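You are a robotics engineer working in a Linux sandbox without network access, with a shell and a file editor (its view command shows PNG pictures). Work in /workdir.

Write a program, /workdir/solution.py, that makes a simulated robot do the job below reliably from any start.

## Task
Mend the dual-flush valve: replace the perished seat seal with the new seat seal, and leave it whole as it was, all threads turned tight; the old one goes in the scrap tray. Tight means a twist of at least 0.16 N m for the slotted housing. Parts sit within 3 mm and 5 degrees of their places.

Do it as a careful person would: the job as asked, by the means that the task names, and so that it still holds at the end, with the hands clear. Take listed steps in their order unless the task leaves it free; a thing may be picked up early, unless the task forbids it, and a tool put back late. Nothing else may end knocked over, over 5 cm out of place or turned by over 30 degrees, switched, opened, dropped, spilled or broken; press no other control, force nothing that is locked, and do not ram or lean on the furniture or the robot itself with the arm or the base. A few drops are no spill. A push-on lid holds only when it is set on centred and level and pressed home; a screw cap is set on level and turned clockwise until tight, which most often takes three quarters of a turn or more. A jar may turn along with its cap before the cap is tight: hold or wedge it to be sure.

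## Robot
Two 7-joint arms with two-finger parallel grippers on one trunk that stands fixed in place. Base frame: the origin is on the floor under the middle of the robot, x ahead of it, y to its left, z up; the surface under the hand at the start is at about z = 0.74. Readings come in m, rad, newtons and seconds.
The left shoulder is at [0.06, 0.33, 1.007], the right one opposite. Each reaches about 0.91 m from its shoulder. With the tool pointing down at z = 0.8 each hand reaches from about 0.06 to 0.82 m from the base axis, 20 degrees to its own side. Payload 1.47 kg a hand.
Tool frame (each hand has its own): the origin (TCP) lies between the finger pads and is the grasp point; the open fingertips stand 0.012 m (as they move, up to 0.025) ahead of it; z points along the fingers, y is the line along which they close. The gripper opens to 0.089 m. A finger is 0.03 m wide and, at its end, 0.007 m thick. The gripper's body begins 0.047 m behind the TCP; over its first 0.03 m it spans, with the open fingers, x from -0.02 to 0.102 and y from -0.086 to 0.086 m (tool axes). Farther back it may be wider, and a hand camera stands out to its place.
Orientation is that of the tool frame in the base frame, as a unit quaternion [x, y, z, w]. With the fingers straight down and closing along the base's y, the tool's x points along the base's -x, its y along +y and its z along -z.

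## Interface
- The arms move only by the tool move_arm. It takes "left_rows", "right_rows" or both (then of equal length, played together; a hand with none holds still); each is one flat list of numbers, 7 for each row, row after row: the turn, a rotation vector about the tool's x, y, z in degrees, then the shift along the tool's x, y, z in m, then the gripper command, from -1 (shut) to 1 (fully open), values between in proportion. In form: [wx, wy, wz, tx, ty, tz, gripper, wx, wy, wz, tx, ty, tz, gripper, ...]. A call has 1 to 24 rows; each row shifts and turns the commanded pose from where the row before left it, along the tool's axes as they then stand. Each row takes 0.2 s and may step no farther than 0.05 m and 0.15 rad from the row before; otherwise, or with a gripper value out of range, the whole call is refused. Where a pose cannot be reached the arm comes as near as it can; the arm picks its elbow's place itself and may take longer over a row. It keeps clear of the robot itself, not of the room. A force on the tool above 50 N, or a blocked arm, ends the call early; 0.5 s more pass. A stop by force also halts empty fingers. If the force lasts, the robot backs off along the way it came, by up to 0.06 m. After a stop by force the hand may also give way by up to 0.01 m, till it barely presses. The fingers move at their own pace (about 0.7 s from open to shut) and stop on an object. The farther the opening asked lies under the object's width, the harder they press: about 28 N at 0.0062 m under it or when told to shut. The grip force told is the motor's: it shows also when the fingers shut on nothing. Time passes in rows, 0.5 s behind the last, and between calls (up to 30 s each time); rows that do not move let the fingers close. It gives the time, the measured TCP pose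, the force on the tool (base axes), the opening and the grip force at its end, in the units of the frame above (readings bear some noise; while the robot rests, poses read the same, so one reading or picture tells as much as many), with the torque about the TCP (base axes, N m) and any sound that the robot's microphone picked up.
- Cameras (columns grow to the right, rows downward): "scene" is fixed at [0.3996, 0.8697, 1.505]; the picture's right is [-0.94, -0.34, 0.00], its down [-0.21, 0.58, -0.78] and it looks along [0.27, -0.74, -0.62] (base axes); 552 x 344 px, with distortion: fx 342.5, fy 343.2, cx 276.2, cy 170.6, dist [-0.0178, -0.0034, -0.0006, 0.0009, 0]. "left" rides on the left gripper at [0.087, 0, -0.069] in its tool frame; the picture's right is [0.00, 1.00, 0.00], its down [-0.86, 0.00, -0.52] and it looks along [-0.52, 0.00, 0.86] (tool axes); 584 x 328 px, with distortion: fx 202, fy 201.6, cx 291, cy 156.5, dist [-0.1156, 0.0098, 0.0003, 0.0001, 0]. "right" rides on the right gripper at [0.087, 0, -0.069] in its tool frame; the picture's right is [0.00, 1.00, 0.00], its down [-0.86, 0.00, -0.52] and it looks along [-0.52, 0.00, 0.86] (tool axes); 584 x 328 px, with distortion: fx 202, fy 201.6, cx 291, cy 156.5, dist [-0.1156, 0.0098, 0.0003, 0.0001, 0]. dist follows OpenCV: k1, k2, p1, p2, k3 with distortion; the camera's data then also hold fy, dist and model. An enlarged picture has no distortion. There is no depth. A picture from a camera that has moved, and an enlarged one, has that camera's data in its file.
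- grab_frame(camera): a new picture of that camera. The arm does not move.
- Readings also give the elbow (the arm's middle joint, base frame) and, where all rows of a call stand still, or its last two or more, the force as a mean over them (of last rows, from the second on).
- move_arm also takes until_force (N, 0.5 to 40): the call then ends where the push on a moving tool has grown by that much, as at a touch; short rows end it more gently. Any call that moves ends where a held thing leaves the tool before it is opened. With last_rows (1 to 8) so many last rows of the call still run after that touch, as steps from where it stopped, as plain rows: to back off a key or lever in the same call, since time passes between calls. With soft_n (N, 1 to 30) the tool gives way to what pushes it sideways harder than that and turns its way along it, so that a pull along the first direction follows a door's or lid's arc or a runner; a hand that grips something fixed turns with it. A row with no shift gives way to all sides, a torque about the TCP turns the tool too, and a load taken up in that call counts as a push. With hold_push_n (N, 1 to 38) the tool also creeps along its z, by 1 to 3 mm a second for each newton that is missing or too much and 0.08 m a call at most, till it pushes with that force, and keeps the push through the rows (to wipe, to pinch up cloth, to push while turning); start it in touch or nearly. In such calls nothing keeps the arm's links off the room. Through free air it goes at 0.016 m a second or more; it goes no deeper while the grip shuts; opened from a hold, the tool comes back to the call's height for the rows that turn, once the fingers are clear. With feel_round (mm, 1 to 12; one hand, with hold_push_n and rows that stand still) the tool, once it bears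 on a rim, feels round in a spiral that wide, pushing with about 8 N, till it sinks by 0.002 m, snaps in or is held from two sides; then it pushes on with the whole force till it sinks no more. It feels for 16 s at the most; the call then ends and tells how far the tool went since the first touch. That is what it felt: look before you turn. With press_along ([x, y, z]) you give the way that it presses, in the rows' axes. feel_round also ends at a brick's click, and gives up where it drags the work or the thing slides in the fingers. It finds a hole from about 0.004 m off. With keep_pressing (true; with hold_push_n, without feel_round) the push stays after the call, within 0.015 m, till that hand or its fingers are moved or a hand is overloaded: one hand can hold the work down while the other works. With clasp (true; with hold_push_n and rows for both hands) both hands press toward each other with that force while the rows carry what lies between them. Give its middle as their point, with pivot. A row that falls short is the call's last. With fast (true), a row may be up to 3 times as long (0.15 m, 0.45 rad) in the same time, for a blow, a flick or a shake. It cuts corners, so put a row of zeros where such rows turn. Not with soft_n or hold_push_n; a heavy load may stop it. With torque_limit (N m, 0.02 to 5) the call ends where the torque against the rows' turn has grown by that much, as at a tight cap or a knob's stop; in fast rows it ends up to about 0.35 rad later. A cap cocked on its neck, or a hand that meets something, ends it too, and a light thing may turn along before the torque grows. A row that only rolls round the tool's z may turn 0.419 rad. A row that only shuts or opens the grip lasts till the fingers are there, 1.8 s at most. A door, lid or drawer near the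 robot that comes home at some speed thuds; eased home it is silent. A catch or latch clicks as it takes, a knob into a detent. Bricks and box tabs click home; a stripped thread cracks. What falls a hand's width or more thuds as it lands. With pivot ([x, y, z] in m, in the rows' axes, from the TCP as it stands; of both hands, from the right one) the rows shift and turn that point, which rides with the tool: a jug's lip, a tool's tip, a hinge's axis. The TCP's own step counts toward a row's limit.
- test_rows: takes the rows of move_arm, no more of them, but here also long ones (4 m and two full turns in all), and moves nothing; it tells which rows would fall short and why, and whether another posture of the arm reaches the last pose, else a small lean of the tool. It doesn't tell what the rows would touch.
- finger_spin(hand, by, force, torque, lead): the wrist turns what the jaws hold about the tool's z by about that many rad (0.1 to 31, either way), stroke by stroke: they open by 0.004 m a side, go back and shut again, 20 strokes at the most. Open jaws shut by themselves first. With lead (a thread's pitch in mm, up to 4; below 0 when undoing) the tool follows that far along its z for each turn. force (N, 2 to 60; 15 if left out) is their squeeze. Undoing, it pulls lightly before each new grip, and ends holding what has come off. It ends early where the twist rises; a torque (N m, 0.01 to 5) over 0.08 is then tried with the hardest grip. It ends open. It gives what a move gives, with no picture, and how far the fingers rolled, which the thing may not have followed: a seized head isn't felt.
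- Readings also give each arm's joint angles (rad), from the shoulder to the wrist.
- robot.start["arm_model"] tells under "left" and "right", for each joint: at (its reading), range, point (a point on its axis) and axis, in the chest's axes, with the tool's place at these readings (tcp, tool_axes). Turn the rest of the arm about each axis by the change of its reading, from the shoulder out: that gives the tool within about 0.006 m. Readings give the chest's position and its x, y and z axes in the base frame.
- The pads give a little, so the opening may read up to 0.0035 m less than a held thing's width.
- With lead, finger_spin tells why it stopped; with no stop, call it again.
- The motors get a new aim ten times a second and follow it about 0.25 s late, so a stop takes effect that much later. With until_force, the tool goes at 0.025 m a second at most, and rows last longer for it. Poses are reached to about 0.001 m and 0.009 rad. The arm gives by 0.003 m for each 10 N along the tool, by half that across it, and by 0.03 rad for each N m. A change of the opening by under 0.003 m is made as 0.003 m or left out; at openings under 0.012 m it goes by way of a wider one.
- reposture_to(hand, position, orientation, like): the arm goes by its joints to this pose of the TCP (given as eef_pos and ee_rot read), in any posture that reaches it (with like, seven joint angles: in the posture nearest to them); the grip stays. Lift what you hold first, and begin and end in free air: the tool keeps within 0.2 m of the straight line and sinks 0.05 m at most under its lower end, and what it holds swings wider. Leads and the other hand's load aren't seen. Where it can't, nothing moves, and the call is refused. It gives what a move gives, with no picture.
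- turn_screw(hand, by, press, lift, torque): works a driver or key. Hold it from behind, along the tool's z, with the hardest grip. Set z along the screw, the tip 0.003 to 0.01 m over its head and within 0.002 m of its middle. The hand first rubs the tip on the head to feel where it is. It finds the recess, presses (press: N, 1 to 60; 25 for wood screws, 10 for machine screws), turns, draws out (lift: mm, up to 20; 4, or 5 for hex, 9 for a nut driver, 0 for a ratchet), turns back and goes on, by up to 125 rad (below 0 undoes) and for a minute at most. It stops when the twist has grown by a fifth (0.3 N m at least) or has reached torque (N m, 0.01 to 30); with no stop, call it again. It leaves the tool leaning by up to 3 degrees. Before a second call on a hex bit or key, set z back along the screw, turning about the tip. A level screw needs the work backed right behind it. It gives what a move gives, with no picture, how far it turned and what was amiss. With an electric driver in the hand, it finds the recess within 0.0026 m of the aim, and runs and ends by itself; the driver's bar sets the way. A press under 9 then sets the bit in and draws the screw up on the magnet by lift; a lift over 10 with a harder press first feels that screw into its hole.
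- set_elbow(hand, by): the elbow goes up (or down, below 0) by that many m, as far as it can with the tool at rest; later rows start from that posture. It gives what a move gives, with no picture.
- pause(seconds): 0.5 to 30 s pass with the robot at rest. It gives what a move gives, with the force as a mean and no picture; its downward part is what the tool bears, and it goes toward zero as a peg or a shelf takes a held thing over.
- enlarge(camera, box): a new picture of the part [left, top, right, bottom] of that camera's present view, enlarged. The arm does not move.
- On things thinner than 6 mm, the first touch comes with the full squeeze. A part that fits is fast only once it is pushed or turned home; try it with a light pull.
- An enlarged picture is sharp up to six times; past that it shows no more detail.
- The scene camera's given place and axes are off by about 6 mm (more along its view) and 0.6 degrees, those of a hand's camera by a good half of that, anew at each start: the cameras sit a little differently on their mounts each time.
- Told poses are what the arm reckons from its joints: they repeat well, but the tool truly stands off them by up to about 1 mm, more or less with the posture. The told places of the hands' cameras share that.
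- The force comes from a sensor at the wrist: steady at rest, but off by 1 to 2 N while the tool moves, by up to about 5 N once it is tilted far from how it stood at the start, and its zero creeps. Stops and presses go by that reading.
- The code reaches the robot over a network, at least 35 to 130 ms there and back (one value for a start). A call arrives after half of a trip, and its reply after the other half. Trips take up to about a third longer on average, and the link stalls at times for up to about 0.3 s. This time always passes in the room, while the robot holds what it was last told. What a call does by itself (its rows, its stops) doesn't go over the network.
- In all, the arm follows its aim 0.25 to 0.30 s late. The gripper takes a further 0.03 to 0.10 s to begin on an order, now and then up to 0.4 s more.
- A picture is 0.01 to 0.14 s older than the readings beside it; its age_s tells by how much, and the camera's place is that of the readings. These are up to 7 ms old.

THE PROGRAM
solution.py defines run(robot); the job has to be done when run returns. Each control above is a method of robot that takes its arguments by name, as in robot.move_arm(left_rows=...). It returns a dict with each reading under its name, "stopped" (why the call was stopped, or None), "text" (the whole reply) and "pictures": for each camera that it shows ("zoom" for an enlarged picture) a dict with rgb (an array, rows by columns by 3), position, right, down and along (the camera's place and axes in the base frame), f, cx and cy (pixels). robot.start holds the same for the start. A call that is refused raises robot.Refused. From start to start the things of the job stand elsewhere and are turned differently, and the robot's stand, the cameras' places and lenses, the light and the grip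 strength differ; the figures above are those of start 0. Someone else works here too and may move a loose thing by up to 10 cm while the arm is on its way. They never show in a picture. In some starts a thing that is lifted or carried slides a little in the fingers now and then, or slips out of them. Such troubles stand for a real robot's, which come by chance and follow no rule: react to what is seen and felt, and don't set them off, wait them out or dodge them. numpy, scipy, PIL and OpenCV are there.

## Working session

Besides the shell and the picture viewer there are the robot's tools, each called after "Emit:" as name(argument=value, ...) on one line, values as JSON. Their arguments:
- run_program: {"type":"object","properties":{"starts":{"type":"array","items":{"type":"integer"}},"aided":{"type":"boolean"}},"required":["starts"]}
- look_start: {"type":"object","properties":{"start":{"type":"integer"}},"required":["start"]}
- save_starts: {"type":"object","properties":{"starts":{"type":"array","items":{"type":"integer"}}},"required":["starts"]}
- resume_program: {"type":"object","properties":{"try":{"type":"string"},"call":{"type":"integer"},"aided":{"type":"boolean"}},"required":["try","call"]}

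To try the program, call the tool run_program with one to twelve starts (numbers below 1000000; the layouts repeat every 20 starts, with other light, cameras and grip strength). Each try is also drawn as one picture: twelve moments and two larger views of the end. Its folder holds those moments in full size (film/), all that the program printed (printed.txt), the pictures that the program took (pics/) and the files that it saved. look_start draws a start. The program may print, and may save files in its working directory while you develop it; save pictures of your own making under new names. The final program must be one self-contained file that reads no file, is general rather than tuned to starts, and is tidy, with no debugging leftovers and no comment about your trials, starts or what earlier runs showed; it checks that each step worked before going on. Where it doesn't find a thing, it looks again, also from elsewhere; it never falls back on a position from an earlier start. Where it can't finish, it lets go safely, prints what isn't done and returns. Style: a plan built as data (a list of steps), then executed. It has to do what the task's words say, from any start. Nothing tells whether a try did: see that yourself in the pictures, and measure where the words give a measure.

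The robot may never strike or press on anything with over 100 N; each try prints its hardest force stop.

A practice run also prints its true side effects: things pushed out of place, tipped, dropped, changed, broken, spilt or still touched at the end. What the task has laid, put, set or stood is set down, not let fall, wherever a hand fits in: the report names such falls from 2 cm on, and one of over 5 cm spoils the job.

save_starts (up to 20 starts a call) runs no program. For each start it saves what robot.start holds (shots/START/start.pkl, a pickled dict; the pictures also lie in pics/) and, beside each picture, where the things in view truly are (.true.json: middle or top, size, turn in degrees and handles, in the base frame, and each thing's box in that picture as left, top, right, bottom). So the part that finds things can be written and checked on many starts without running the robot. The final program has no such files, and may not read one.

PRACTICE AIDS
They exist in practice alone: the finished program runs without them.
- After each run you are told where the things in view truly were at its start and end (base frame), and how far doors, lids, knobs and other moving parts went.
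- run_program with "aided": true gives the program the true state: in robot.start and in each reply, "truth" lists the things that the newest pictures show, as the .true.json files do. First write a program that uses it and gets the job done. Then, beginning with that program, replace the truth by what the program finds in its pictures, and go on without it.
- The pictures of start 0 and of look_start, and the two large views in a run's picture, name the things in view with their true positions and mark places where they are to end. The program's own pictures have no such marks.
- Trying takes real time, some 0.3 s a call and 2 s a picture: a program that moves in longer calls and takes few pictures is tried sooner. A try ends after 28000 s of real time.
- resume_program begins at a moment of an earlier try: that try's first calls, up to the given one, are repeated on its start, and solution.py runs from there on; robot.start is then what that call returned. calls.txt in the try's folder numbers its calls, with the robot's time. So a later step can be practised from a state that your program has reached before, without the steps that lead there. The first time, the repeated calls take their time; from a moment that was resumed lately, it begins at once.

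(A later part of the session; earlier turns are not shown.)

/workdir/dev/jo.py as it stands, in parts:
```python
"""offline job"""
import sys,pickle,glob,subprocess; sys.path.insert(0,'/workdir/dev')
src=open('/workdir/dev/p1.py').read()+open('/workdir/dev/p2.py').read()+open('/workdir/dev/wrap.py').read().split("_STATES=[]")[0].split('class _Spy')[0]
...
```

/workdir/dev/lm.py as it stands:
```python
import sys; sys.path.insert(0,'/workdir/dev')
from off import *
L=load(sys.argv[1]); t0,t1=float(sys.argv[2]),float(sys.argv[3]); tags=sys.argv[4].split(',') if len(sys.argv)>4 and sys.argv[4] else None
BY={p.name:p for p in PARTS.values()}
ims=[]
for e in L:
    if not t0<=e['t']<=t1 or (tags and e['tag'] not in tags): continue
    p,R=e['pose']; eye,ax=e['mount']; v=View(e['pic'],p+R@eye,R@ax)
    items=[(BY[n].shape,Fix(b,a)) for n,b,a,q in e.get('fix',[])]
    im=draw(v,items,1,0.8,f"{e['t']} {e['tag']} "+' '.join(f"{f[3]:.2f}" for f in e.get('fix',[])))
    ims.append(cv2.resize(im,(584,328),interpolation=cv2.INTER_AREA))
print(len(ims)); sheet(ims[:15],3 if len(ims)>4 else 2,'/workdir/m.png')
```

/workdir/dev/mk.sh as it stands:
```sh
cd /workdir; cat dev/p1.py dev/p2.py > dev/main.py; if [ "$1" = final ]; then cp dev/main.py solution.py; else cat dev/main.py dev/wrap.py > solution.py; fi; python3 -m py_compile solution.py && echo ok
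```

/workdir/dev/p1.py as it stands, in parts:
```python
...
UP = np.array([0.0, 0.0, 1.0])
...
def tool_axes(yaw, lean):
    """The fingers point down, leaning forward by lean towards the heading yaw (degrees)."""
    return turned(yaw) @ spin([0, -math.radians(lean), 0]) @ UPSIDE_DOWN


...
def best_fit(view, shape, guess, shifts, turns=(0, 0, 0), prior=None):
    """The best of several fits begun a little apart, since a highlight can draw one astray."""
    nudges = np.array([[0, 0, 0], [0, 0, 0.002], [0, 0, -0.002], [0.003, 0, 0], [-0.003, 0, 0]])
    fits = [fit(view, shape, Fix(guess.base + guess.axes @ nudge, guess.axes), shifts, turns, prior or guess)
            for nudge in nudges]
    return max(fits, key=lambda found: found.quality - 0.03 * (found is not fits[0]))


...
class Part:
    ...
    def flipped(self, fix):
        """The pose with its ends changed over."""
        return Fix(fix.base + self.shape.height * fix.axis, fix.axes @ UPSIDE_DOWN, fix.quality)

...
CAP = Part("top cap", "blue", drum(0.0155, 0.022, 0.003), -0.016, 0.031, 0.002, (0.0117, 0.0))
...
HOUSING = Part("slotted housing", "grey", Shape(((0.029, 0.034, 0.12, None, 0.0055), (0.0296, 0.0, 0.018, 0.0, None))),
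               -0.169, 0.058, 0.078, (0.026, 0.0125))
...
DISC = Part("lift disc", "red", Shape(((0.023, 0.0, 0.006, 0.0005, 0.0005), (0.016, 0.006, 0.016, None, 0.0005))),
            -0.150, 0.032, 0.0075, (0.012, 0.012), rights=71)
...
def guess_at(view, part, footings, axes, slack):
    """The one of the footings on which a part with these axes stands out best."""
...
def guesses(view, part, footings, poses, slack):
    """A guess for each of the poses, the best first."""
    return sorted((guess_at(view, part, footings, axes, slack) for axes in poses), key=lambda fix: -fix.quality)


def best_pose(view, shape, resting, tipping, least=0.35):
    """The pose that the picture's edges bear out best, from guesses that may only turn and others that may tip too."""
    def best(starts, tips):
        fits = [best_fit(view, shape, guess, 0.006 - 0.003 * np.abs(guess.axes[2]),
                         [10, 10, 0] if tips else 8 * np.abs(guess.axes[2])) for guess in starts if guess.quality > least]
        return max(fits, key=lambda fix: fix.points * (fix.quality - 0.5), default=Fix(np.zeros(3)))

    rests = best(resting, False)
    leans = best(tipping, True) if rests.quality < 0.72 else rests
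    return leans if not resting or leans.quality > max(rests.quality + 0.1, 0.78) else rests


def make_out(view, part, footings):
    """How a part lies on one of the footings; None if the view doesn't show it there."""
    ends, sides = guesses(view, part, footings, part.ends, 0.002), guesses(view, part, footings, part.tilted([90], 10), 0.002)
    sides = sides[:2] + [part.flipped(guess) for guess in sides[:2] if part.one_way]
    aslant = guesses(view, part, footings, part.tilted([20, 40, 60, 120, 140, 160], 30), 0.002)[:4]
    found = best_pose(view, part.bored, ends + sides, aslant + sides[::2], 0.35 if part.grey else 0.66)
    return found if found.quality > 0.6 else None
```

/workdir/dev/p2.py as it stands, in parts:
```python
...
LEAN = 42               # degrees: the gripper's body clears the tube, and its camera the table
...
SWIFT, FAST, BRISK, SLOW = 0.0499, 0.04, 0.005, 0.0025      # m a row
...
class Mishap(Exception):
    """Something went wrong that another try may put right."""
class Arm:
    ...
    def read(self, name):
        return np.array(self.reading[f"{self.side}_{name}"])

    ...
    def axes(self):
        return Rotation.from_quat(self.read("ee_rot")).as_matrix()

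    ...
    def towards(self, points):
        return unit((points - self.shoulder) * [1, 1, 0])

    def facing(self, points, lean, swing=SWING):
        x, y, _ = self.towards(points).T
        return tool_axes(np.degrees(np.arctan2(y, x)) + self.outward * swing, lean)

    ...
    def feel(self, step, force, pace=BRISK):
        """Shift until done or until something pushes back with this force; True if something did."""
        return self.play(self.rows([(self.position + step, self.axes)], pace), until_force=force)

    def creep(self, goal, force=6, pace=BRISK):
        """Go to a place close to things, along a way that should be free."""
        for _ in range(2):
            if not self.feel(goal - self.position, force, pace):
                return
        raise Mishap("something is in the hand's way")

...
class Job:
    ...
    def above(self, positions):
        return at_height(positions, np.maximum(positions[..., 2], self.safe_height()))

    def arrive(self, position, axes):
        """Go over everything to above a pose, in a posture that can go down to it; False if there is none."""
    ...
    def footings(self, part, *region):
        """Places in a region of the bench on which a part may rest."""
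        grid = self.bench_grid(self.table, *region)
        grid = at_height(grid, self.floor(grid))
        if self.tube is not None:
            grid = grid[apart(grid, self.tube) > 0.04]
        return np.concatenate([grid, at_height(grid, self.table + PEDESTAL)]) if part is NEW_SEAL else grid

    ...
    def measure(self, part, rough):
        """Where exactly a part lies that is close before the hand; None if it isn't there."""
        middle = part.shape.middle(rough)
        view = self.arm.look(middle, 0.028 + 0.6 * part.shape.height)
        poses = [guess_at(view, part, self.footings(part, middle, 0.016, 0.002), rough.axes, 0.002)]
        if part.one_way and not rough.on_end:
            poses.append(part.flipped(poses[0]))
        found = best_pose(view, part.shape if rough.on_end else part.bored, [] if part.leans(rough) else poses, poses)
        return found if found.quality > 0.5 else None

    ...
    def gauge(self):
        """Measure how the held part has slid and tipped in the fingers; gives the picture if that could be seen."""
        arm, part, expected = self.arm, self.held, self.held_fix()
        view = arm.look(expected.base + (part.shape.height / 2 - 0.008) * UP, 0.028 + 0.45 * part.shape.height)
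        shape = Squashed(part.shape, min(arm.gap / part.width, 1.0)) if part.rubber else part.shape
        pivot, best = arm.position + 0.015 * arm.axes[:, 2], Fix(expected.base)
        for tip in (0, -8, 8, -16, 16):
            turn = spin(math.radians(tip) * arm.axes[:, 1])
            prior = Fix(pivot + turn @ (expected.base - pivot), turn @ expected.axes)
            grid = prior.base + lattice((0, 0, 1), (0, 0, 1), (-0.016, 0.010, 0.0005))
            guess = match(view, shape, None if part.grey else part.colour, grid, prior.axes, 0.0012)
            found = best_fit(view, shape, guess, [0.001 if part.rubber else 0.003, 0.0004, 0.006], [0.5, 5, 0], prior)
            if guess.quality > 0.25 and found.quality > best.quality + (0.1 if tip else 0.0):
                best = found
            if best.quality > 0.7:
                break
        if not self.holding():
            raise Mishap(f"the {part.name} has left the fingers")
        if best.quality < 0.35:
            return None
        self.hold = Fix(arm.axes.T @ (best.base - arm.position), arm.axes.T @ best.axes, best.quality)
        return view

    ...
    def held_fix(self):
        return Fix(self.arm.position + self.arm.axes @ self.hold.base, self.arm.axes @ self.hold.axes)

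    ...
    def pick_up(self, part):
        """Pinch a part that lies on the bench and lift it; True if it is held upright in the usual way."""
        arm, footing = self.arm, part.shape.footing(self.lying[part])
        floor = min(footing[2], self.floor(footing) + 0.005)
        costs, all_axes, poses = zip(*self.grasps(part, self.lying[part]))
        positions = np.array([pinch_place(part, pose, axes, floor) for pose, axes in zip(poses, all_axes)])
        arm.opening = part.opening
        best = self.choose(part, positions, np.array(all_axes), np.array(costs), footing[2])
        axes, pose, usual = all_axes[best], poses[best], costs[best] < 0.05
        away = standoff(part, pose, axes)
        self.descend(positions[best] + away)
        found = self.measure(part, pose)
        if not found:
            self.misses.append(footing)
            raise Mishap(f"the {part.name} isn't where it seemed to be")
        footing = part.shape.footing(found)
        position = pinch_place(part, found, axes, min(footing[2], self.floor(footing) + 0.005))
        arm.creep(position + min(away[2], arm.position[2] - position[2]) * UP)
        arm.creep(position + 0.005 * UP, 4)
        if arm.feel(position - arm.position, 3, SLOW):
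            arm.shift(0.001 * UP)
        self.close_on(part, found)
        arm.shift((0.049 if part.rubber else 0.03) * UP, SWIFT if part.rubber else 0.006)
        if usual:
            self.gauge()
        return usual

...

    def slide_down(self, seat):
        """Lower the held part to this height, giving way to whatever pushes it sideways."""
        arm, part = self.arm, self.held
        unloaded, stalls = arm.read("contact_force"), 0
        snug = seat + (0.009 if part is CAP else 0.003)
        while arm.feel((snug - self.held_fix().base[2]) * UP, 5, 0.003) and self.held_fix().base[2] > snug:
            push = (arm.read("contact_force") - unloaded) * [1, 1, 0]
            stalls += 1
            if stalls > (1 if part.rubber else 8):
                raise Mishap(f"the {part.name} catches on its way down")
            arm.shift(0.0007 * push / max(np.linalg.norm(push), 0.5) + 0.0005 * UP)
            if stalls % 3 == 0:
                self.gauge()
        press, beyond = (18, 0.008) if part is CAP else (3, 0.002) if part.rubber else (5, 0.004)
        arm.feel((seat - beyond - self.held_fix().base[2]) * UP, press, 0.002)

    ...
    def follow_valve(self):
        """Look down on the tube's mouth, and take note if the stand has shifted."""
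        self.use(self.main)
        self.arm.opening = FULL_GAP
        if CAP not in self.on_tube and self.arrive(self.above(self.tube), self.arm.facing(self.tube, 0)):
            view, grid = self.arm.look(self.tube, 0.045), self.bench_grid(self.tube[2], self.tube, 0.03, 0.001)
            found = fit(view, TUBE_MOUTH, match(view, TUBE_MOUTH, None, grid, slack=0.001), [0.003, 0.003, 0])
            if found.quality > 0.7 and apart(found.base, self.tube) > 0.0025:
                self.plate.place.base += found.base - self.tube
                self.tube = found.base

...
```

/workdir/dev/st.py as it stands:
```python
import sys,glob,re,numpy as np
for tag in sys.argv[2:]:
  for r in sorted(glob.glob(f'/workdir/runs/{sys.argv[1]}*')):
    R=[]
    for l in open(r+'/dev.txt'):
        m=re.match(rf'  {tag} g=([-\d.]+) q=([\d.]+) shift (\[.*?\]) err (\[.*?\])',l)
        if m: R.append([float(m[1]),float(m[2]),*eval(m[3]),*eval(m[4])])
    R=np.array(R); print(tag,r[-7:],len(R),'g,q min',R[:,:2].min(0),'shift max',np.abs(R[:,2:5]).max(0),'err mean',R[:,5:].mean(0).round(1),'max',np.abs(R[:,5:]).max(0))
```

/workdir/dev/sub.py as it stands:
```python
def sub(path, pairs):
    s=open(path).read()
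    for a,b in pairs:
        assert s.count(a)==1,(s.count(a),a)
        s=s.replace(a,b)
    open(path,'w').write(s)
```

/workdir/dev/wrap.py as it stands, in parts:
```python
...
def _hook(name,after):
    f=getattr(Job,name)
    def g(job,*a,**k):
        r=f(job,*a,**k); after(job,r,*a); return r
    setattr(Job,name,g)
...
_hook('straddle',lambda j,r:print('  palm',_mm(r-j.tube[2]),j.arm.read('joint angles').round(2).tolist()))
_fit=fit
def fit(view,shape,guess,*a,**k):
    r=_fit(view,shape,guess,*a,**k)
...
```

```bash
cd /workdir && sed -n '/# fit the lift disc/,/# fit the float/p' runs/033_start42/dev.txt | cut -c1-200; sed -n '/# fit the lift disc/,/# fit the float/p' runs/033_start53/dev.txt | cut -c1-200;  sed -n '/# fit the new seal/,/# fit the lift/p' runs/033_start56/dev.txt | cut -c1-200
```

```text
# fit the lift disc t=407.9 call=272
  spot lift disc t=412.0 q=1.00 tilt=180.0 err=[-4.9, -0.9, 0.3] T=0 yaw=-49.0
  exam lift disc t=412.0 q=0.86 tilt=0.0 err=[1.0, 0.0, -0.3] T=0 yaw=-49.0
  choose right pick at [-0.3   0.38] d 0.71 lean 42 swing 16 room 38.3 cost 0.0 spent 1
  near lift disc t=421.7 q=0.96 tilt=0.0 err=[0.4, 0.0, 0.4] T=0 yaw=-49.0
  hand lift disc t=429.2 q=0.90 tilt=0.3 err=[-0.4, 0.2, 0.9] T=0 yaw=-49.0
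     slide [0.1, 0.1, 0.8] gap 0.0313 gf 27.9
   ! t=431.0 ['heard: thud', 'stopped in row 5 (right hand): the held thing left the tool; the commanded pose is now the measured one']
Trouble while trying to fit the lift disc: stopped in row 5 (right hand): the held thing left the tool; the commanded pose is now the measured one
  LOSS lift disc t 433.7 hand at [-0.299  0.378  0.277] now (array([-0.299,  0.376,  0.008]), 0) True
  mouth g=0.86 q=0.89 shift [0.3, 0.0, 0.0] err [0.7, 0.4, 0.3]
  spot lift disc t=445.2 q=0.98 tilt=180.0 err=[-5.6, -0.8, 0.3] T=0 yaw=-44.0
  exam lift disc t=445.2 q=0.86 tilt=0.0 err=[-0.5, 0.2, -0.4] T=0 yaw=-44.0
  choose right pick at [-0.3   0.37] d 0.71 lean 42 swing 16 room 39.1 cost 0.0 spent 1
  near lift disc t=454.3 q=0.95 tilt=0.0 err=[-0.6, 0.2, 0.5] T=0 yaw=-44.0
  hand lift disc t=461.4 q=0.95 tilt=0.3 err=[-0.0, 0.1, 1.3] T=0 yaw=-44.0
     slide [0.1, 0.1, 0.4] gap 0.0317 gf 28.1
   ! t=466.2 ['heard: thud', 'stopped in row 11 (right hand): the held thing left the tool; the commanded pose is now the measured one']
Trouble while trying to fit the lift disc: stopped in row 11 (right hand): the held thing left the tool; the commanded pose is now the measured one
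  LOSS lift disc t 468.9 hand at [-0.035  0.046  0.278] now (array([-0.067,  0.164,  0.008]), 0) True
  mouth g=0.86 q=0.89 shift [-0.1, -0.0, -0.0] err [0.4, 0.3, 0.3]
Trouble while trying to fit the lift disc: the fingers missed the lift disc
  mouth g=0.81 q=0.90 shift [0.1, 0.4, -0.0] err [0.6, 0.8, 0.3]
  spot lift disc t=496.8 q=0.52 tilt=90.0 err=[-16.6, -20.5, 15.3] T=0 yaw=-90.0 ax=-100
  exam lift disc t=498.6 NONE true=([0.543, 0.124, 0.748], 0) seen=True
  spot lift disc t=498.6 NONE true=([0.543, 0.124, 0.748], 0) seen=True
  spot lift disc t=501.4 q=0.61 tilt=90.0 err=[-200.5, -459.1, 15.3] T=0 yaw=-90.0 ax=-160
  exam lift disc t=504.9 NONE true=([0.543, 0.124, 0.748], 0) seen=True
  spot lift disc t=504.9 q=0.60 tilt=90.0 err=[282.1, -394.7, 15.3] T=0 yaw=-90.0 ax=0
  exam lift disc t=504.9 NONE true=([0.543, 0.124, 0.748], 0) seen=True
  spot lift disc t=504.9 q=0.54 tilt=90.0 err=[176.0, -369.1, 15.3] T=0 yaw=-90.0 ax=100
  exam lift disc t=504.9 NONE true=([0.543, 0.124, 0.748], 0) seen=True
  spot lift disc t=504.9 q=0.51 tilt=90.0 err=[258.9, -494.0, 15.3] T=0 yaw=-90.0 ax=-80
  exam lift disc t=504.9 NONE true=([0.543, 0.124, 0.748], 0) seen=True
  spot lift disc t=513.3 q=0.68 tilt=0.0 err=[-0.4, 2.2, 0.3] T=0 yaw=-90.0
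  exam lift disc t=515.8 q=0.86 tilt=0.0 err=[-0.3, 0.4, -0.4] T=0 yaw=-90.0
  choose right pick at [-0.07  0.16] d 0.66 lean 42 swing 8 room 18.3 cost 0.0 spent 1
  near lift disc t=525.0 q=0.90 tilt=0.0 err=[-0.3, -0.2, 0.7] T=0 yaw=-90.0
  hand lift disc t=532.3 q=0.94 tilt=0.1 err=[0.0, 0.6, 0.3] T=0 yaw=-90.0
     slide [0.9, 0.1, 0.5] gap 0.0317 gf 27.7
  hand lift disc t=537.6 q=0.92 tilt=0.3 err=[0.7, 0.4, 1.3] T=0 yaw=-113.0
     slide [1.3, 0.1, 0.6] gap 0.0317 gf 27.7
  tubeseen g=0.97 q=1.00 shift [-0.1, -0.1, -0.1] err [0.4, 0.3, 0.2]
  down 0.6 [-0.8 -0.4  0.2] stops 1
  seat lift disc t=557.5 q=0.84 tilt=0.3 err=[0.5, 0.2, 0.4] T=0 yaw=-113.0
     level 0.2
  mouth g=0.85 q=0.83 shift [-0.4, -0.1, -0.0] err [0.1, 0.3, 0.3]
# fit the float t=561.2 call=389
# fit the lift disc t=380.4 call=247
  spot lift disc t=383.9 q=1.00 tilt=180.0 err=[-5.7, 0.5, 0.1] T=0 yaw=-64.0
  exam lift disc t=383.9 q=0.89 tilt=0.0 err=[0.6, -0.3, -0.5] T=0 yaw=-64.0
  choose left pick at [-0.18  0.26] d 0.47 lean 42 swing 16 room 30.7 cost 0.0 spent 1
  near lift disc t=394.1 q=0.96 tilt=0.0 err=[-0.5, 0.2, 0.5] T=0 yaw=-64.0
Trouble while trying to fit the lift disc: the fingers missed the lift disc
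   ! t=407.3 ['test_rows', 'left hand would fall short: row 1, 2 (row 1: the arm is stretched; short by 0.009 m and 0.017 rad; no clear posture reaches the last pose from here; i']
  spot lift disc t=409.2 q=1.00 tilt=180.0 err=[-5.9, 0.0, 0.1] T=0 yaw=-65.0
  exam lift disc t=409.2 q=0.90 tilt=0.0 err=[0.2, -1.7, -0.5] T=0 yaw=-65.0
   ! t=409.2 ['test_rows', 'left hand would fall short: row 1, 2 (row 1: joint 2, 7 at its end (1 is at the shoulder); short by 0.006 m and 0.07 rad; another posture of the arm r']
   ! t=415.4 ['reposture_to', '']
  choose left pick at [-0.17  0.2 ] d 0.48 lean 42 swing -45 room 21.1 cost 0.0 spent 2
  near lift disc t=422.8 q=0.94 tilt=0.0 err=[0.8, 0.2, 0.6] T=0 yaw=-65.0
  hand lift disc t=430.3 q=0.83 tilt=0.4 err=[0.4, -0.3, 1.1] T=0 yaw=-65.0
     slide [0.0, 0.1, 1.2] gap 0.0321 gf 28.3
  hand lift disc t=437.1 q=0.96 tilt=0.5 err=[0.7, 0.7, -0.1] T=0 yaw=-22.0
     slide [0.0, 0.1, 1.2] gap 0.0321 gf 28.0
  tubeseen g=0.95 q=0.91 shift [0.1, 0.4, -0.2] err [0.1, 0.5, -0.1]
  down 0.1 [ 0.2 -1.6  0.8] stops 1
  seat lift disc t=458.2 q=0.84 tilt=0.2 err=[0.0, -0.5, -0.1] T=0 yaw=-22.0
     level -0.2
   ! t=459.8 ['test_rows', 'left hand would fall short: row 1, 2 (row 1: the arm is stretched; short by 0.046 m and 0.506 rad; no clear posture reaches the last pose from here; i']
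# fit the float t=459.8 call=302
# fit the new seal t=347.4 call=228
  spot new seat  t=349.6 q=1.00 tilt=0.0 err=[-2.3, -3.3, -0.1] T=0 yaw=-112.0
  exam new seat  t=349.6 q=0.91 tilt=0.0 err=[-0.2, -2.2, -0.6] T=0 yaw=-112.0
  choose left pick at [-0.    0.31] d 0.56 lean 42 swing 16 room 48.5 cost 0.0 spent 1
  near new seat  t=366.4 q=1.00 tilt=0.0 err=[0.8, -0.6, 0.0] T=0 yaw=-112.0
  hand new seat  t=372.6 q=0.54 tilt=2.0 err=[-0.6, 0.3, -0.4] T=3 yaw=-113.0
     slide [0.2, 0.0, -1.1] gap 0.0368 gf 5.4
  hand new seat  t=379.0 q=0.50 tilt=10.8 err=[-1.5, -0.4, -1.9] T=2 yaw=-139.0
     slide [-1.9, 0.0, -3.4] gap 0.0364 gf 5.7
  tubeseen g=0.95 q=0.91 shift [-0.0, 0.5, -0.1] err [0.9, -0.2, -0.3]
  down -0.2 [-0.3 -0.4  2.3] stops 0
  seat new seat  t=399.1 q=0.85 tilt=3.6 err=[-0.1, -0.5, 0.7] T=5 yaw=-142.0
     level 2.9
Trouble while trying to fit the new seal: the new seat seal isn't down on its seat
  mouth g=0.71 q=0.85 shift [0.2, 0.6, -0.0] err [0.7, -0.5, -0.1]
  hand new seat  t=428.2 q=0.41 tilt=1.8 err=[-1.4, -1.0, -2.2] T=4 yaw=-141.0
     slide [1.0, -0.0, -4.2] gap 0.0364 gf 5.9
  hand new seat  t=431.5 q=0.45 tilt=1.6 err=[-1.5, -1.0, 0.3] T=5 yaw=-142.0
     slide [1.1, -0.1, -3.1] gap 0.0364 gf 5.6
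  tubeseen g=0.99 q=0.81 shift [-0.2, 0.4, -0.2] err [0.3, -0.7, -0.4]
  down 3.3 [0.7 0.5 1.3] stops 1
  seat new seat  t=451.6 q=0.85 tilt=0.3 err=[0.5, -0.7, -0.1] T=0 yaw=-142.0
     level 0.0
  mouth g=0.71 q=0.85 shift [-0.2, 0.0, -0.0] err [0.3, -1.0, -0.1]
# fit the lift disc t=456.3 call=303
```

```bash
cd /workdir && python3 dev/lm.py 033_start54 405 556 examine,measure && cp m.png m1.png && python3 dev/lm.py 033_start56 365 455 gauge,measure_on_tube; grep -h "tube err" runs/033*/dev.txt; sed -n 1,12p runs/033_start54/dev.txt
```

```text
8
6
  tube err [0.5, 0.3, 0.3] right
  tube err [1.0, 0.8, 1.2] right
  tube err [0.5, -0.1, 0.4] right
  tube err [0.1, -0.9, 0.1] left
  tube err [-0.0, 0.1, 0.1] left
  tube err [2.0, -0.6, 2.0] right
  tube err [0.4, 0.1, 0.6] right
  tube err [0.5, -1.1, -0.1] right
# find the valve, the new seal and the scrap tray t=0 call=0
  tray ([10.0, -6.2], -1)
  spot new seat  t=10.7 q=0.81 tilt=0.0 err=[6.3, 1.3, 0.0] T=0 yaw=-55.0
  plate 0
  tube err [2.0, -0.6, 2.0] right
# take off the top cap t=16.4 call=21
   ! t=28.2 ['heard: pop']
  hand top cap t=29.2 q=0.74 tilt=1.1 err=[1.5, -0.9, 1.5] T=0 yaw=-90.0
     slide [-1.0, -0.1, -2.0] gap 0.0304 gf 28.2
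  choose right lay at [-0.18 -0.  ] d 0.47 lean 43 swing 16 room 67.9 cost 0.018 spent 1
  near top cap t=47.2 q=0.93 tilt=0.0 err=[1.0, -0.7, 1.8] T=0 yaw=-80.0
  mouth g=0.86 q=0.76 shift [-1.0, 0.8, -0.0] err [1.0, 0.1, 2.0]
```

View /workdir/m1.png

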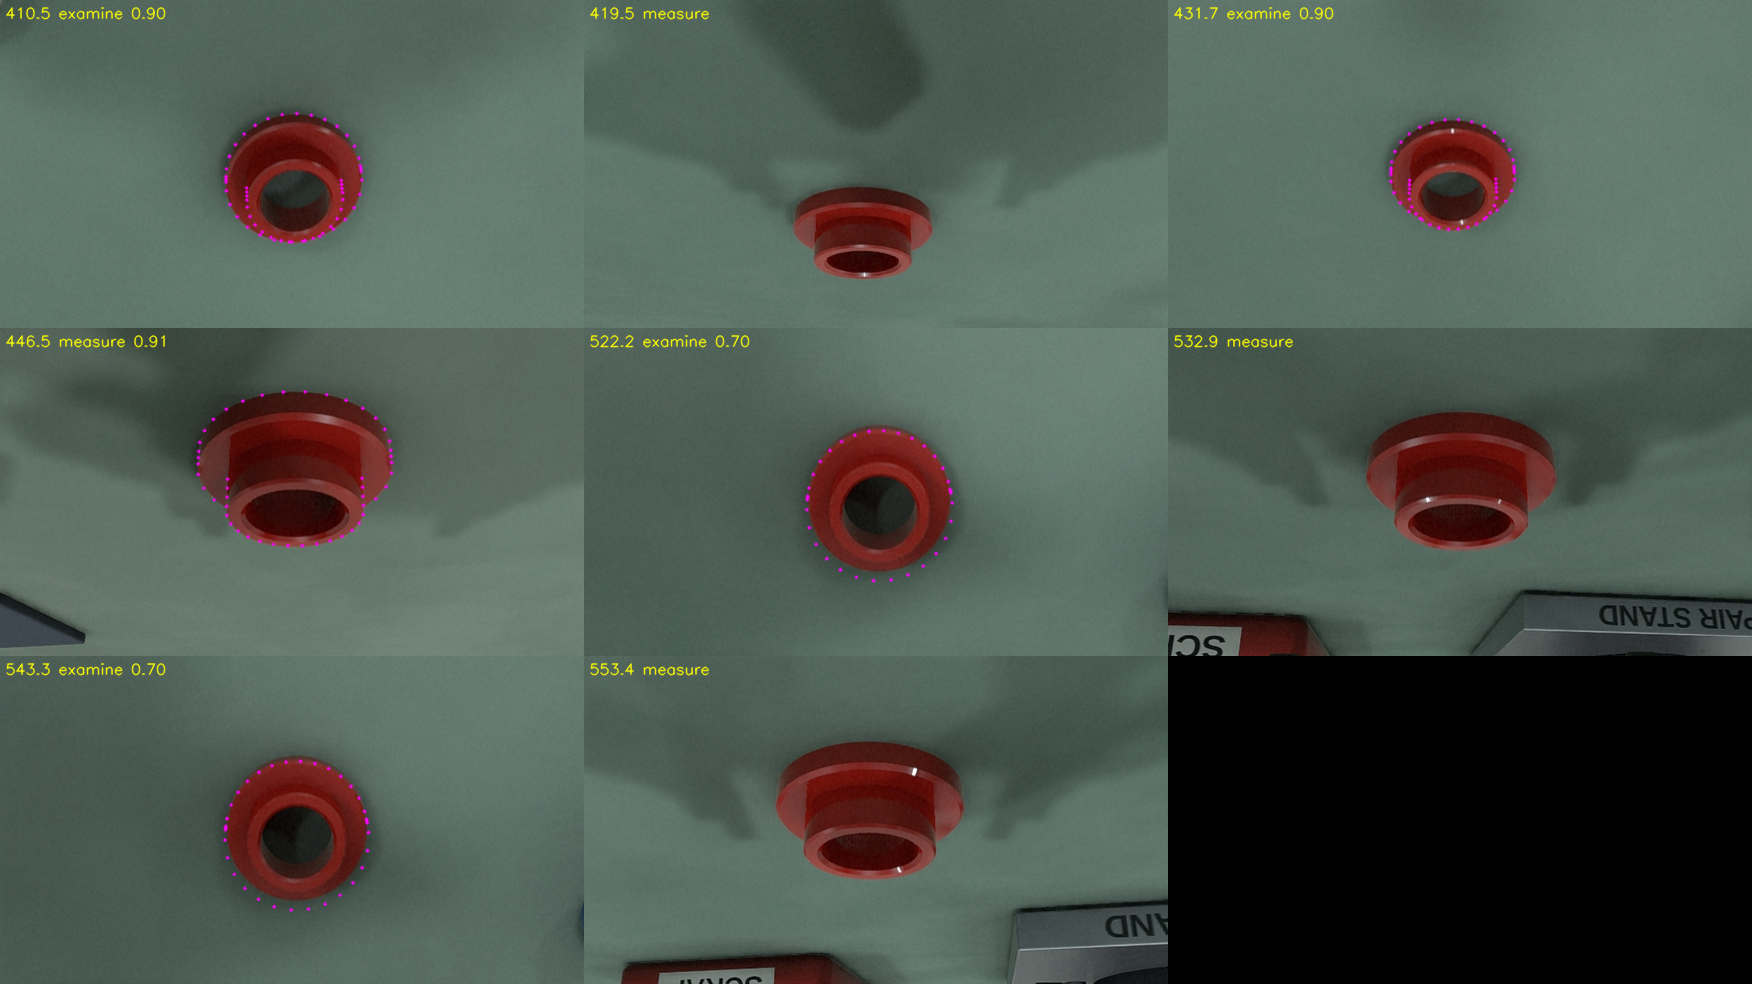

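View /workdir/m.png

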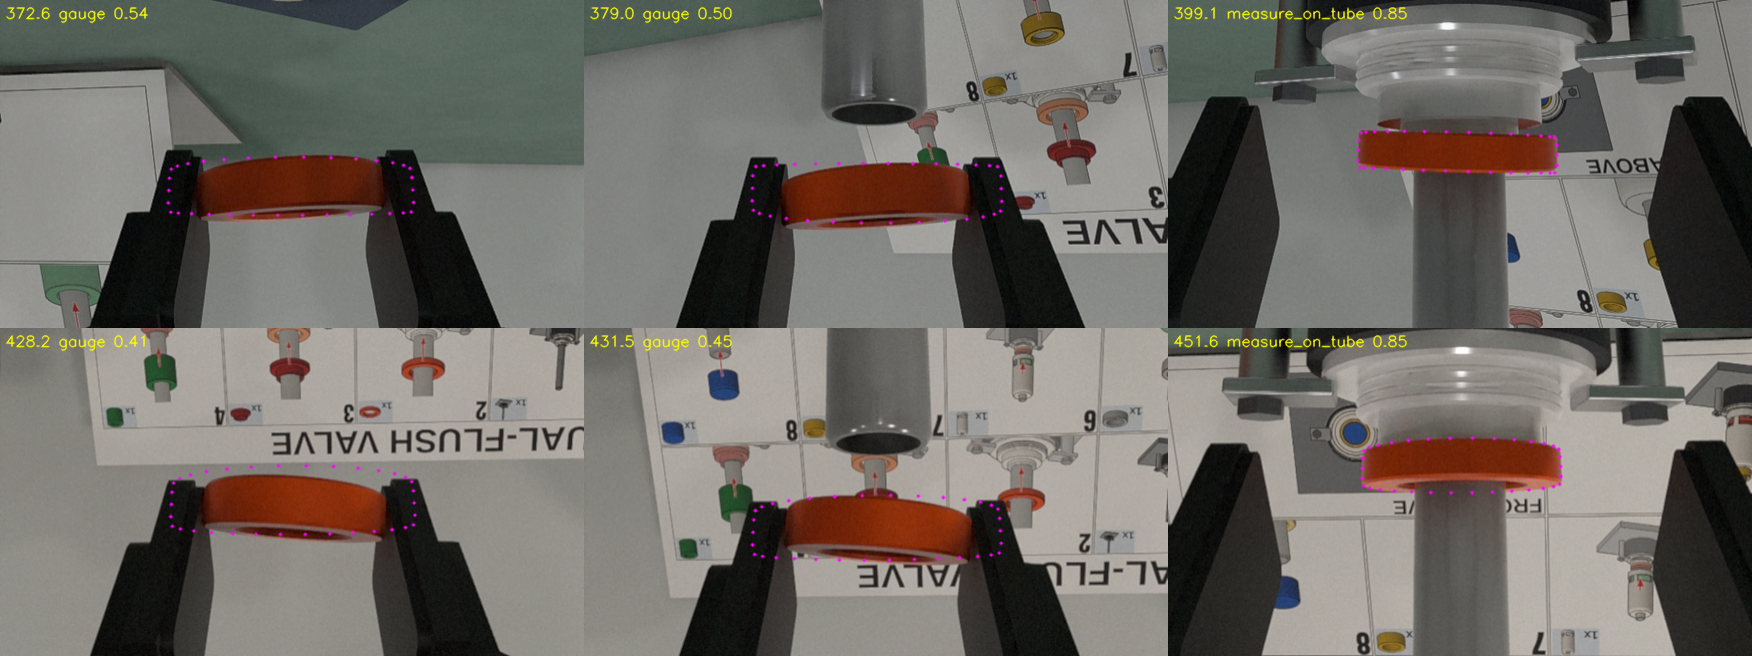

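```bash
cd /workdir && cat > /tmp/e1.py <<'EOF'
import sys; sys.path.insert(0,'/workdir/dev')
from sub import sub
sub('dev/p1.py',[('resting, tipping, least=0.35):','resting, tipping):'),('if guess.quality > least]','if guess.quality > 0.35]'),
(', aslant + sides[::2], 0.35 if part.grey else 0.66)',', aslant + sides[::2])')])
sub('dev/p2.py',[('''        poses = [guess_at(view, part, self.footings(part, middle, 0.016, 0.002), rough.axes, 0.002)]
        if part.one_way and not rough.on_end:
            poses.append(part.flipped(poses[0]))
''','''        ends = part.ends if part is DISC or not rough.on_end else [np.eye(3)]
        poses = guesses(view, part, self.footings(part, middle, 0.016, 0.002), [rough.axes @ end for end in ends], 0.002)
'''),
('''            found = best_fit(view, shape, guess, [0.001 if part.rubber else 0.003, 0.0004, 0.006], [0.5, 5, 0], prior)
''','''            found = best_fit(view, shape, guess, *play, prior)
'''),
('''        pivot, best = arm.position''','''        play = ([0.001, 0.0004, 0.006], [4, 5, 0]) if part.rubber else ([0.003, 0.0004, 0.006], [0.5, 5, 0])
        pivot, best = arm.position'''),
('''        axes, pose, usual = all_axes[best], poses[best], costs[best] < 0.05
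''','''        axes, pose = all_axes[best], poses[best]
'''),
('''        if usual:
            self.gauge()
        return usual''','''        usual = found.tilt < 16 and np.allclose(axes[2], tool_axes(0, LEAN)[2])
        if usual:
            self.gauge()
        return usual'''),
('''        for _ in range(2):
            arm.creep(arm.position + tube.base + 0.004 * UP - self.held_fix().base, pace=SLOW)
        self.slide_down''','''        self.find_mouth(tube.base)
        self.slide_down'''),
('''    def slide_down(self, seat):''','''    def find_mouth(self, top):
        """Ease the held part's bore over the tube's top, trying nearer and farther, which the camera judges worst."""
        arm, part = self.arm, self.held
        over = top + (0.003 - (part.shape.height - 0.004 if part is HOUSING else 0.0)) * UP
        for ahead in (0.0, 0.002, -0.002, 0.004, -0.004):
            for _ in range(2):
                arm.creep(arm.position + over + ahead * arm.ahead - self.held_fix().base, pace=SLOW)
            if not arm.feel(-0.008 * UP, 3, 0.001):
                return
        raise Mishap(f"the {part.name} doesn't go over the tube")

    def slide_down(self, seat):'''),
('(3, 0.002) if part.rubber','(3, 0.003) if part.rubber'),
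('''        if CAP not in self.on_tube and self.arrive(self.above(self.tube), self.arm.facing(self.tube, 0)):
''','''        position = self.above(self.tube - 0.02 * self.arm.towards(self.tube))
        if CAP not in self.on_tube and self.arrive(position, self.arm.facing(self.tube, 15)):
''')])
s=open('dev/wrap.py').read()
s=s.replace("_fit=fit\n","_hook('find_mouth',lambda j,r,*a:print('  entry stops',sum(1 for c in _CALLS[-15:] if c[1]==_S['step'] and c[2].get('until_force')==3 and c[3].get('stopped')),j.arm.side,j.arm is j.main))\n_fit=fit\n")
open('dev/wrap.py','w').write(s)
EOF
python3 /tmp/e1.py && sh dev/mk.sh && sed -i 's/R=np.array(R); print/R=np.array(R); len(R) and print/' dev/st.py && python3 dev/st.py 033 tubeseen
```

```text
ok
tubeseen start42 6 g,q min [0.95 0.88] shift max [0.2 0.3 0.6] err mean [0.3 0.3 0.1] max [0.4 0.5 0.4]
tubeseen start43 6 g,q min [0.99 0.81] shift max [0.4 1.3 1. ] err mean [0.7 0.6 0.7] max [0.9 1.2 1.1]
tubeseen start46 6 g,q min [0.96 0.84] shift max [0.2 0.3 0.4] err mean [ 0.4 -0.3  0.2] max [0.4 0.4 0.3]
tubeseen start52 6 g,q min [0.95 0.9 ] shift max [0.3 0.3 0.4] err mean [-0.2 -1.  -0.3] max [0.2 1.2 0.4]
tubeseen start53 6 g,q min [0.9  0.88] shift max [0.2 0.4 0.5] err mean [-0.1  0.3  0. ] max [0.3 0.5 0.5]
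tubeseen start54 2 g,q min [1.   0.73] shift max [0.5 1.8 3. ] err mean [ 1.8 -1.4 -0.8] max [1.9 1.4 1. ]
tubeseen start55 6 g,q min [1.   0.84] shift max [0.2 0.3 0.7] err mean [0.3 0.2 0. ] max [0.4 0.4 0.2]
tubeseen start56 7 g,q min [0.94 0.81] shift max [0.3 0.6 0.6] err mean [ 0.4 -0.6 -0.4] max [0.9 0.9 0.7]
```

Emit:
run_program(starts=[54,56,57,58,59,60,61,62,63,64,65,66], aided=true)

```text
start 54: the program ran to its end; ended at 709 s after 466 calls; force stops 0; side effects: none; picture: runs/034_start54/film.png
truly, at the start (base frame, m): new seat seal middle [0.597, 0.278, 0.76], turned -55.0 degrees; stop collar middle [0.61, -0.04, 0.934], turned -90.0 degrees; slotted housing middle [0.61, -0.04, 0.865], turned -90.0 degrees; top cap middle [0.61, -0.04, 0.974], turned -90.0 degrees; scrap top [0.653, -0.28, 0.744], turned -89.0 degrees
truly, at the end (base frame, m): new seat seal middle [0.611, -0.04, 0.825], turned -83.0 degrees; stop collar middle [0.61, -0.04, 0.934], turned -90.0 degrees; slotted housing middle [0.61, -0.04, 0.865], turned -65.0 degrees; top cap middle [0.61, -0.04, 0.974], turned -91.0 degrees; perished seat seal middle [0.647, -0.281, 0.748], turned -113.0 degrees; scrap top [0.653, -0.28, 0.744], turned -89.0 degrees
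The valve is mended.

start 56: the program ran to its end; ended at 715 s after 463 calls; force stops 0; side effects: none; picture: runs/034_start56/film.png
truly, at the start (base frame, m): new seat seal middle [0.613, 0.221, 0.76], turned -112.0 degrees; stop collar middle [0.61, -0.09, 0.934], turned -90.0 degrees; slotted housing middle [0.61, -0.09, 0.865], turned -90.0 degrees; top cap middle [0.61, -0.09, 0.974], turned -90.0 degrees; scrap top [0.605, -0.351, 0.744], turned -94.0 degrees
truly, at the end (base frame, m): new seat seal middle [0.609, -0.09, 0.825], turned -140.0 degrees; stop collar middle [0.61, -0.09, 0.934], turned -91.0 degrees; slotted housing middle [0.61, -0.09, 0.865], turned -67.0 degrees; top cap middle [0.61, -0.09, 0.974], turned -92.0 degrees; perished seat seal middle [0.593, -0.352, 0.748], turned -119.0 degrees; scrap top [0.605, -0.351, 0.744], turned -94.0 degrees
The valve is mended.

start 57: the program ran to its end; ended at 734 s after 482 calls; force stops 0; side effects: none; picture: runs/034_start57/film.png
truly, at the start (base frame, m): new seat seal middle [0.696, 0.206, 0.76], turned -103.0 degrees; stop collar middle [0.66, -0.09, 0.934], turned -90.0 degrees; slotted housing middle [0.66, -0.09, 0.865], turned -90.0 degrees; top cap middle [0.66, -0.09, 0.974], turned -90.0 degrees; perished seat seal middle [0.66, -0.09, 0.825], turned -90.0 degrees; scrap top [0.647, -0.353, 0.744], turned -95.0 degrees
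truly, at the end (base frame, m): new seat seal middle [0.66, -0.089, 0.825], turned -125.0 degrees; stop collar middle [0.661, -0.09, 0.934], turned -91.0 degrees; slotted housing middle [0.66, -0.09, 0.865], turned -69.0 degrees; top cap middle [0.66, -0.09, 0.974], turned -91.0 degrees; perished seat seal middle [0.639, -0.351, 0.748], turned -116.0 degrees; scrap top [0.647, -0.353, 0.744], turned -95.0 degrees
Trouble while trying to take off the ballast ring: stopped in row 1 (right hand): the held thing left the tool; the commanded pose is now the measured one
The valve is mended.

start 58: the program ran to its end; ended at 845 s after 547 calls; force stops 0; side effects: none; picture: runs/034_start58/film.png
truly, at the start (base frame, m): new seat seal middle [0.646, 0.307, 0.76], turned -70.0 degrees; stop collar middle [0.61, 0.01, 0.934], turned -90.0 degrees; slotted housing middle [0.61, 0.01, 0.865], turned -90.0 degrees; top cap middle [0.61, 0.01, 0.974], turned -90.0 degrees; scrap top [0.594, -0.237, 0.744], turned -67.0 degrees
truly, at the end (base frame, m): new seat seal middle [0.609, 0.01, 0.825], turned -96.0 degrees; lift disc middle [0.609, 0.01, 0.837], turned -90.0 degrees; stop collar middle [0.61, 0.01, 0.934], turned -90.0 degrees; slotted housing middle [0.61, 0.01, 0.865], turned -69.0 degrees; top cap middle [0.61, 0.01, 0.975], turned -90.0 degrees; perished seat seal middle [0.589, -0.239, 0.748], turned -111.0 degrees; scrap top [0.595, -0.237, 0.744], turned -67.0 degrees
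Trouble while trying to fit the float: the half-flush float isn't where it seemed to be
Trouble while trying to press on the top cap: the top cap doesn't go over the tube
The valve is mended.

start 59: the program ran to its end; ended at 835 s after 531 calls; force stops 0; side effects: none; picture: runs/034_start59/film.png
truly, at the start (base frame, m): new seat seal middle [0.658, 0.099, 0.76], turned -81.0 degrees; stop collar middle [0.66, -0.19, 0.934], turned -90.0 degrees; slotted housing middle [0.66, -0.19, 0.865], turned -90.0 degrees; top cap middle [0.66, -0.19, 0.974], turned -90.0 degrees; scrap top [0.641, -0.515, 0.744], turned -76.0 degrees
truly, at the end (base frame, m): new seat seal middle [0.66, -0.19, 0.825], turned -104.0 degrees; stop collar middle [0.661, -0.19, 0.934], turned -90.0 degrees; slotted housing middle [0.66, -0.19, 0.865], turned -69.0 degrees; top cap middle [0.66, -0.19, 0.974], turned -85.0 degrees; perished seat seal middle [0.635, -0.516, 0.748], turned 45.0 degrees; scrap top [0.642, -0.515, 0.744], turned -76.0 degrees
Trouble while trying to lay the perished seal in the scrap tray: stopped in row 8 (right hand): the held thing left the tool; the commanded pose is now the measured one
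The valve is mended.

start 60: the program ran to its end; ended at 766 s after 488 calls; force stops 0; side effects: none; picture: runs/034_start60/film.png
truly, at the start (base frame, m): new seat seal middle [0.623, 0.455, 0.76], turned -83.0 degrees; stop collar middle [0.61, 0.16, 0.934], turned -90.0 degrees; slotted housing middle [0.61, 0.16, 0.865], turned -90.0 degrees; top cap middle [0.61, 0.16, 0.974], turned -90.0 degrees; scrap top [0.612, -0.101, 0.744], turned -57.0 degrees
truly, at the end (base frame, m): new seat seal middle [0.609, 0.16, 0.825], turned -113.0 degrees; lift disc middle [0.609, 0.16, 0.837], turned -90.0 degrees; half-flush float middle [0.61, 0.159, 0.865], turned -111.0 degrees; stop collar middle [0.611, 0.159, 0.934], turned -91.0 degrees; slotted housing middle [0.61, 0.16, 0.865], turned -71.0 degrees; top cap middle [0.61, 0.16, 0.974], turned -90.0 degrees; perished seat seal middle [0.607, -0.093, 0.748], turned -109.0 degrees; scrap top [0.613, -0.101, 0.744], turned -57.0 degrees
Trouble while trying to fit the float: the half-flush float isn't where it seemed to be
The valve is mended.

start 61: the program ran to its end; ended at 715 s after 489 calls; force stops 0; side effects: none; picture: runs/034_start61/film.png
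truly, at the start (base frame, m): new seat seal middle [0.684, 0.12, 0.76], turned -103.0 degrees; stop collar middle [0.66, -0.19, 0.934], turned -90.0 degrees; slotted housing middle [0.66, -0.19, 0.865], turned -90.0 degrees; top cap middle [0.66, -0.19, 0.974], turned -90.0 degrees; scrap top [0.666, -0.514, 0.744], turned -127.0 degrees
truly, at the end (base frame, m): new seat seal middle [0.66, -0.189, 0.825], turned -133.0 degrees; stop collar middle [0.661, -0.19, 0.934], turned -90.0 degrees; slotted housing middle [0.66, -0.19, 0.865], turned -66.0 degrees; top cap middle [0.66, -0.19, 0.974], turned -90.0 degrees; perished seat seal middle [0.658, -0.511, 0.748], turned -120.0 degrees; scrap top [0.666, -0.514, 0.744], turned -127.0 degrees
Trouble while trying to fit the lift disc: the fingers missed the lift disc
The valve is mended.

start 62: the program ran to its end; ended at 670 s after 467 calls; force stops 0; side effects: none; picture: runs/034_start62/film.png
truly, at the start (base frame, m): new seat seal middle [0.599, 0.245, 0.76], turned -64.0 degrees; stop collar middle [0.61, -0.04, 0.934], turned -90.0 degrees; slotted housing middle [0.61, -0.04, 0.865], turned -90.0 degrees; top cap middle [0.61, -0.04, 0.974], turned -90.0 degrees; scrap top [0.649, -0.351, 0.744], turned -115.0 degrees
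truly, at the end (base frame, m): new seat seal middle [0.61, -0.039, 0.825], turned -90.0 degrees; stop collar middle [0.61, -0.039, 0.934], turned -90.0 degrees; slotted housing middle [0.61, -0.04, 0.865], turned -69.0 degrees; top cap middle [0.61, -0.04, 0.974], turned -91.0 degrees; perished seat seal middle [0.639, -0.35, 0.748], turned -130.0 degrees; scrap top [0.649, -0.351, 0.744], turned -115.0 degrees
The valve is mended.

start 63: the program ran to its end; ended at 725 s after 478 calls; force stops 0; side effects: none; picture: runs/034_start63/film.png
truly, at the start (base frame, m): new seat seal middle [0.608, 0.276, 0.76], turned -63.0 degrees; stop collar middle [0.61, -0.04, 0.934], turned -90.0 degrees; slotted housing middle [0.61, -0.04, 0.865], turned -90.0 degrees; top cap middle [0.61, -0.04, 0.974], turned -90.0 degrees; scrap top [0.659, -0.313, 0.744], turned -70.0 degrees
truly, at the end (base frame, m): new seat seal middle [0.61, -0.04, 0.825], turned -94.0 degrees; stop collar middle [0.61, -0.039, 0.934], turned -90.0 degrees; slotted housing middle [0.61, -0.04, 0.865], turned -65.0 degrees; top cap middle [0.61, -0.04, 0.974], turned -90.0 degrees; perished seat seal middle [0.652, -0.316, 0.748], turned -116.0 degrees; scrap top [0.659, -0.313, 0.744], turned -70.0 degrees
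The valve is mended.

start 64: the program ran to its end; ended at 722 s after 462 calls; force stops 0; side effects: none; picture: runs/034_start64/film.png
truly, at the start (base frame, m): new seat seal middle [0.676, 0.093, 0.76], turned -84.0 degrees; stop collar middle [0.66, -0.19, 0.934], turned -90.0 degrees; slotted housing middle [0.66, -0.19, 0.865], turned -90.0 degrees; top cap middle [0.66, -0.19, 0.974], turned -90.0 degrees; scrap top [0.68, -0.416, 0.744], turned -89.0 degrees
truly, at the end (base frame, m): new seat seal middle [0.66, -0.189, 0.825], turned -104.0 degrees; stop collar middle [0.66, -0.19, 0.934], turned -89.0 degrees; slotted housing middle [0.66, -0.19, 0.865], turned -68.0 degrees; top cap middle [0.66, -0.19, 0.974], turned -85.0 degrees; perished seat seal middle [0.671, -0.417, 0.748], turned -110.0 degrees; scrap top [0.681, -0.416, 0.744], turned -89.0 degrees
The valve is mended.

start 65: the program ran to its end; ended at 823 s after 529 calls; force stops 0; side effects: none; picture: runs/034_start65/film.png
truly, at the start (base frame, m): new seat seal middle [0.623, 0.428, 0.76], turned -80.0 degrees; stop collar middle [0.61, 0.16, 0.934], turned -90.0 degrees; slotted housing middle [0.61, 0.16, 0.865], turned -90.0 degrees; top cap middle [0.61, 0.16, 0.974], turned -90.0 degrees; perished seat seal middle [0.61, 0.16, 0.825], turned -90.0 degrees; scrap top [0.593, -0.108, 0.744], turned -75.0 degrees
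truly, at the end (base frame, m): new seat seal middle [0.61, 0.16, 0.825], turned -105.0 degrees; lift disc middle [0.611, 0.16, 0.837], turned -90.0 degrees; half-flush float middle [0.609, 0.16, 0.865], turned -49.0 degrees; ballast ring middle [0.61, 0.16, 0.891], turned -91.0 degrees; stop collar middle [0.611, 0.16, 0.934], turned -90.0 degrees; slotted housing middle [0.61, 0.16, 0.865], turned -69.0 degrees; top cap middle [0.61, 0.16, 0.974], turned -90.0 degrees; perished seat seal middle [0.589, -0.103, 0.748], turned -121.0 degrees; scrap top [0.594, -0.109, 0.744], turned -75.0 degrees
Trouble while trying to fit the float: the half-flush float isn't where it seemed to be
Trouble while trying to fit the stop collar: the stop collar doesn't go over the tube
The valve is mended.

start 66: the program ran to its end; ended at 971 s after 611 calls; force stops 0; side effects: none; picture: runs/034_start66/film.png
truly, at the start (base frame, m): new seat seal middle [0.654, -0.029, 0.76], turned -91.0 degrees; stop collar middle [0.61, -0.34, 0.934], turned -90.0 degrees; slotted housing middle [0.61, -0.34, 0.865], turned -90.0 degrees; top cap middle [0.61, -0.34, 0.974], turned -90.0 degrees; perished seat seal middle [0.61, -0.34, 0.825], turned -90.0 degrees; scrap top [0.592, -0.584, 0.744], turned -75.0 degrees
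truly, at the end (base frame, m): new seat seal middle [0.61, -0.34, 0.825], turned -119.0 degrees; stop collar middle [0.61, -0.34, 0.934], turned -90.0 degrees; slotted housing middle [0.61, -0.34, 0.865], turned -67.0 degrees; top cap middle [0.61, -0.34, 0.974], turned -133.0 degrees; perished seat seal middle [0.587, -0.582, 0.748], turned -109.0 degrees; scrap top [0.593, -0.584, 0.744], turned -75.0 degrees
Trouble while trying to fit the housing: the slotted housing doesn't go over the tube
The valve is mended.
```

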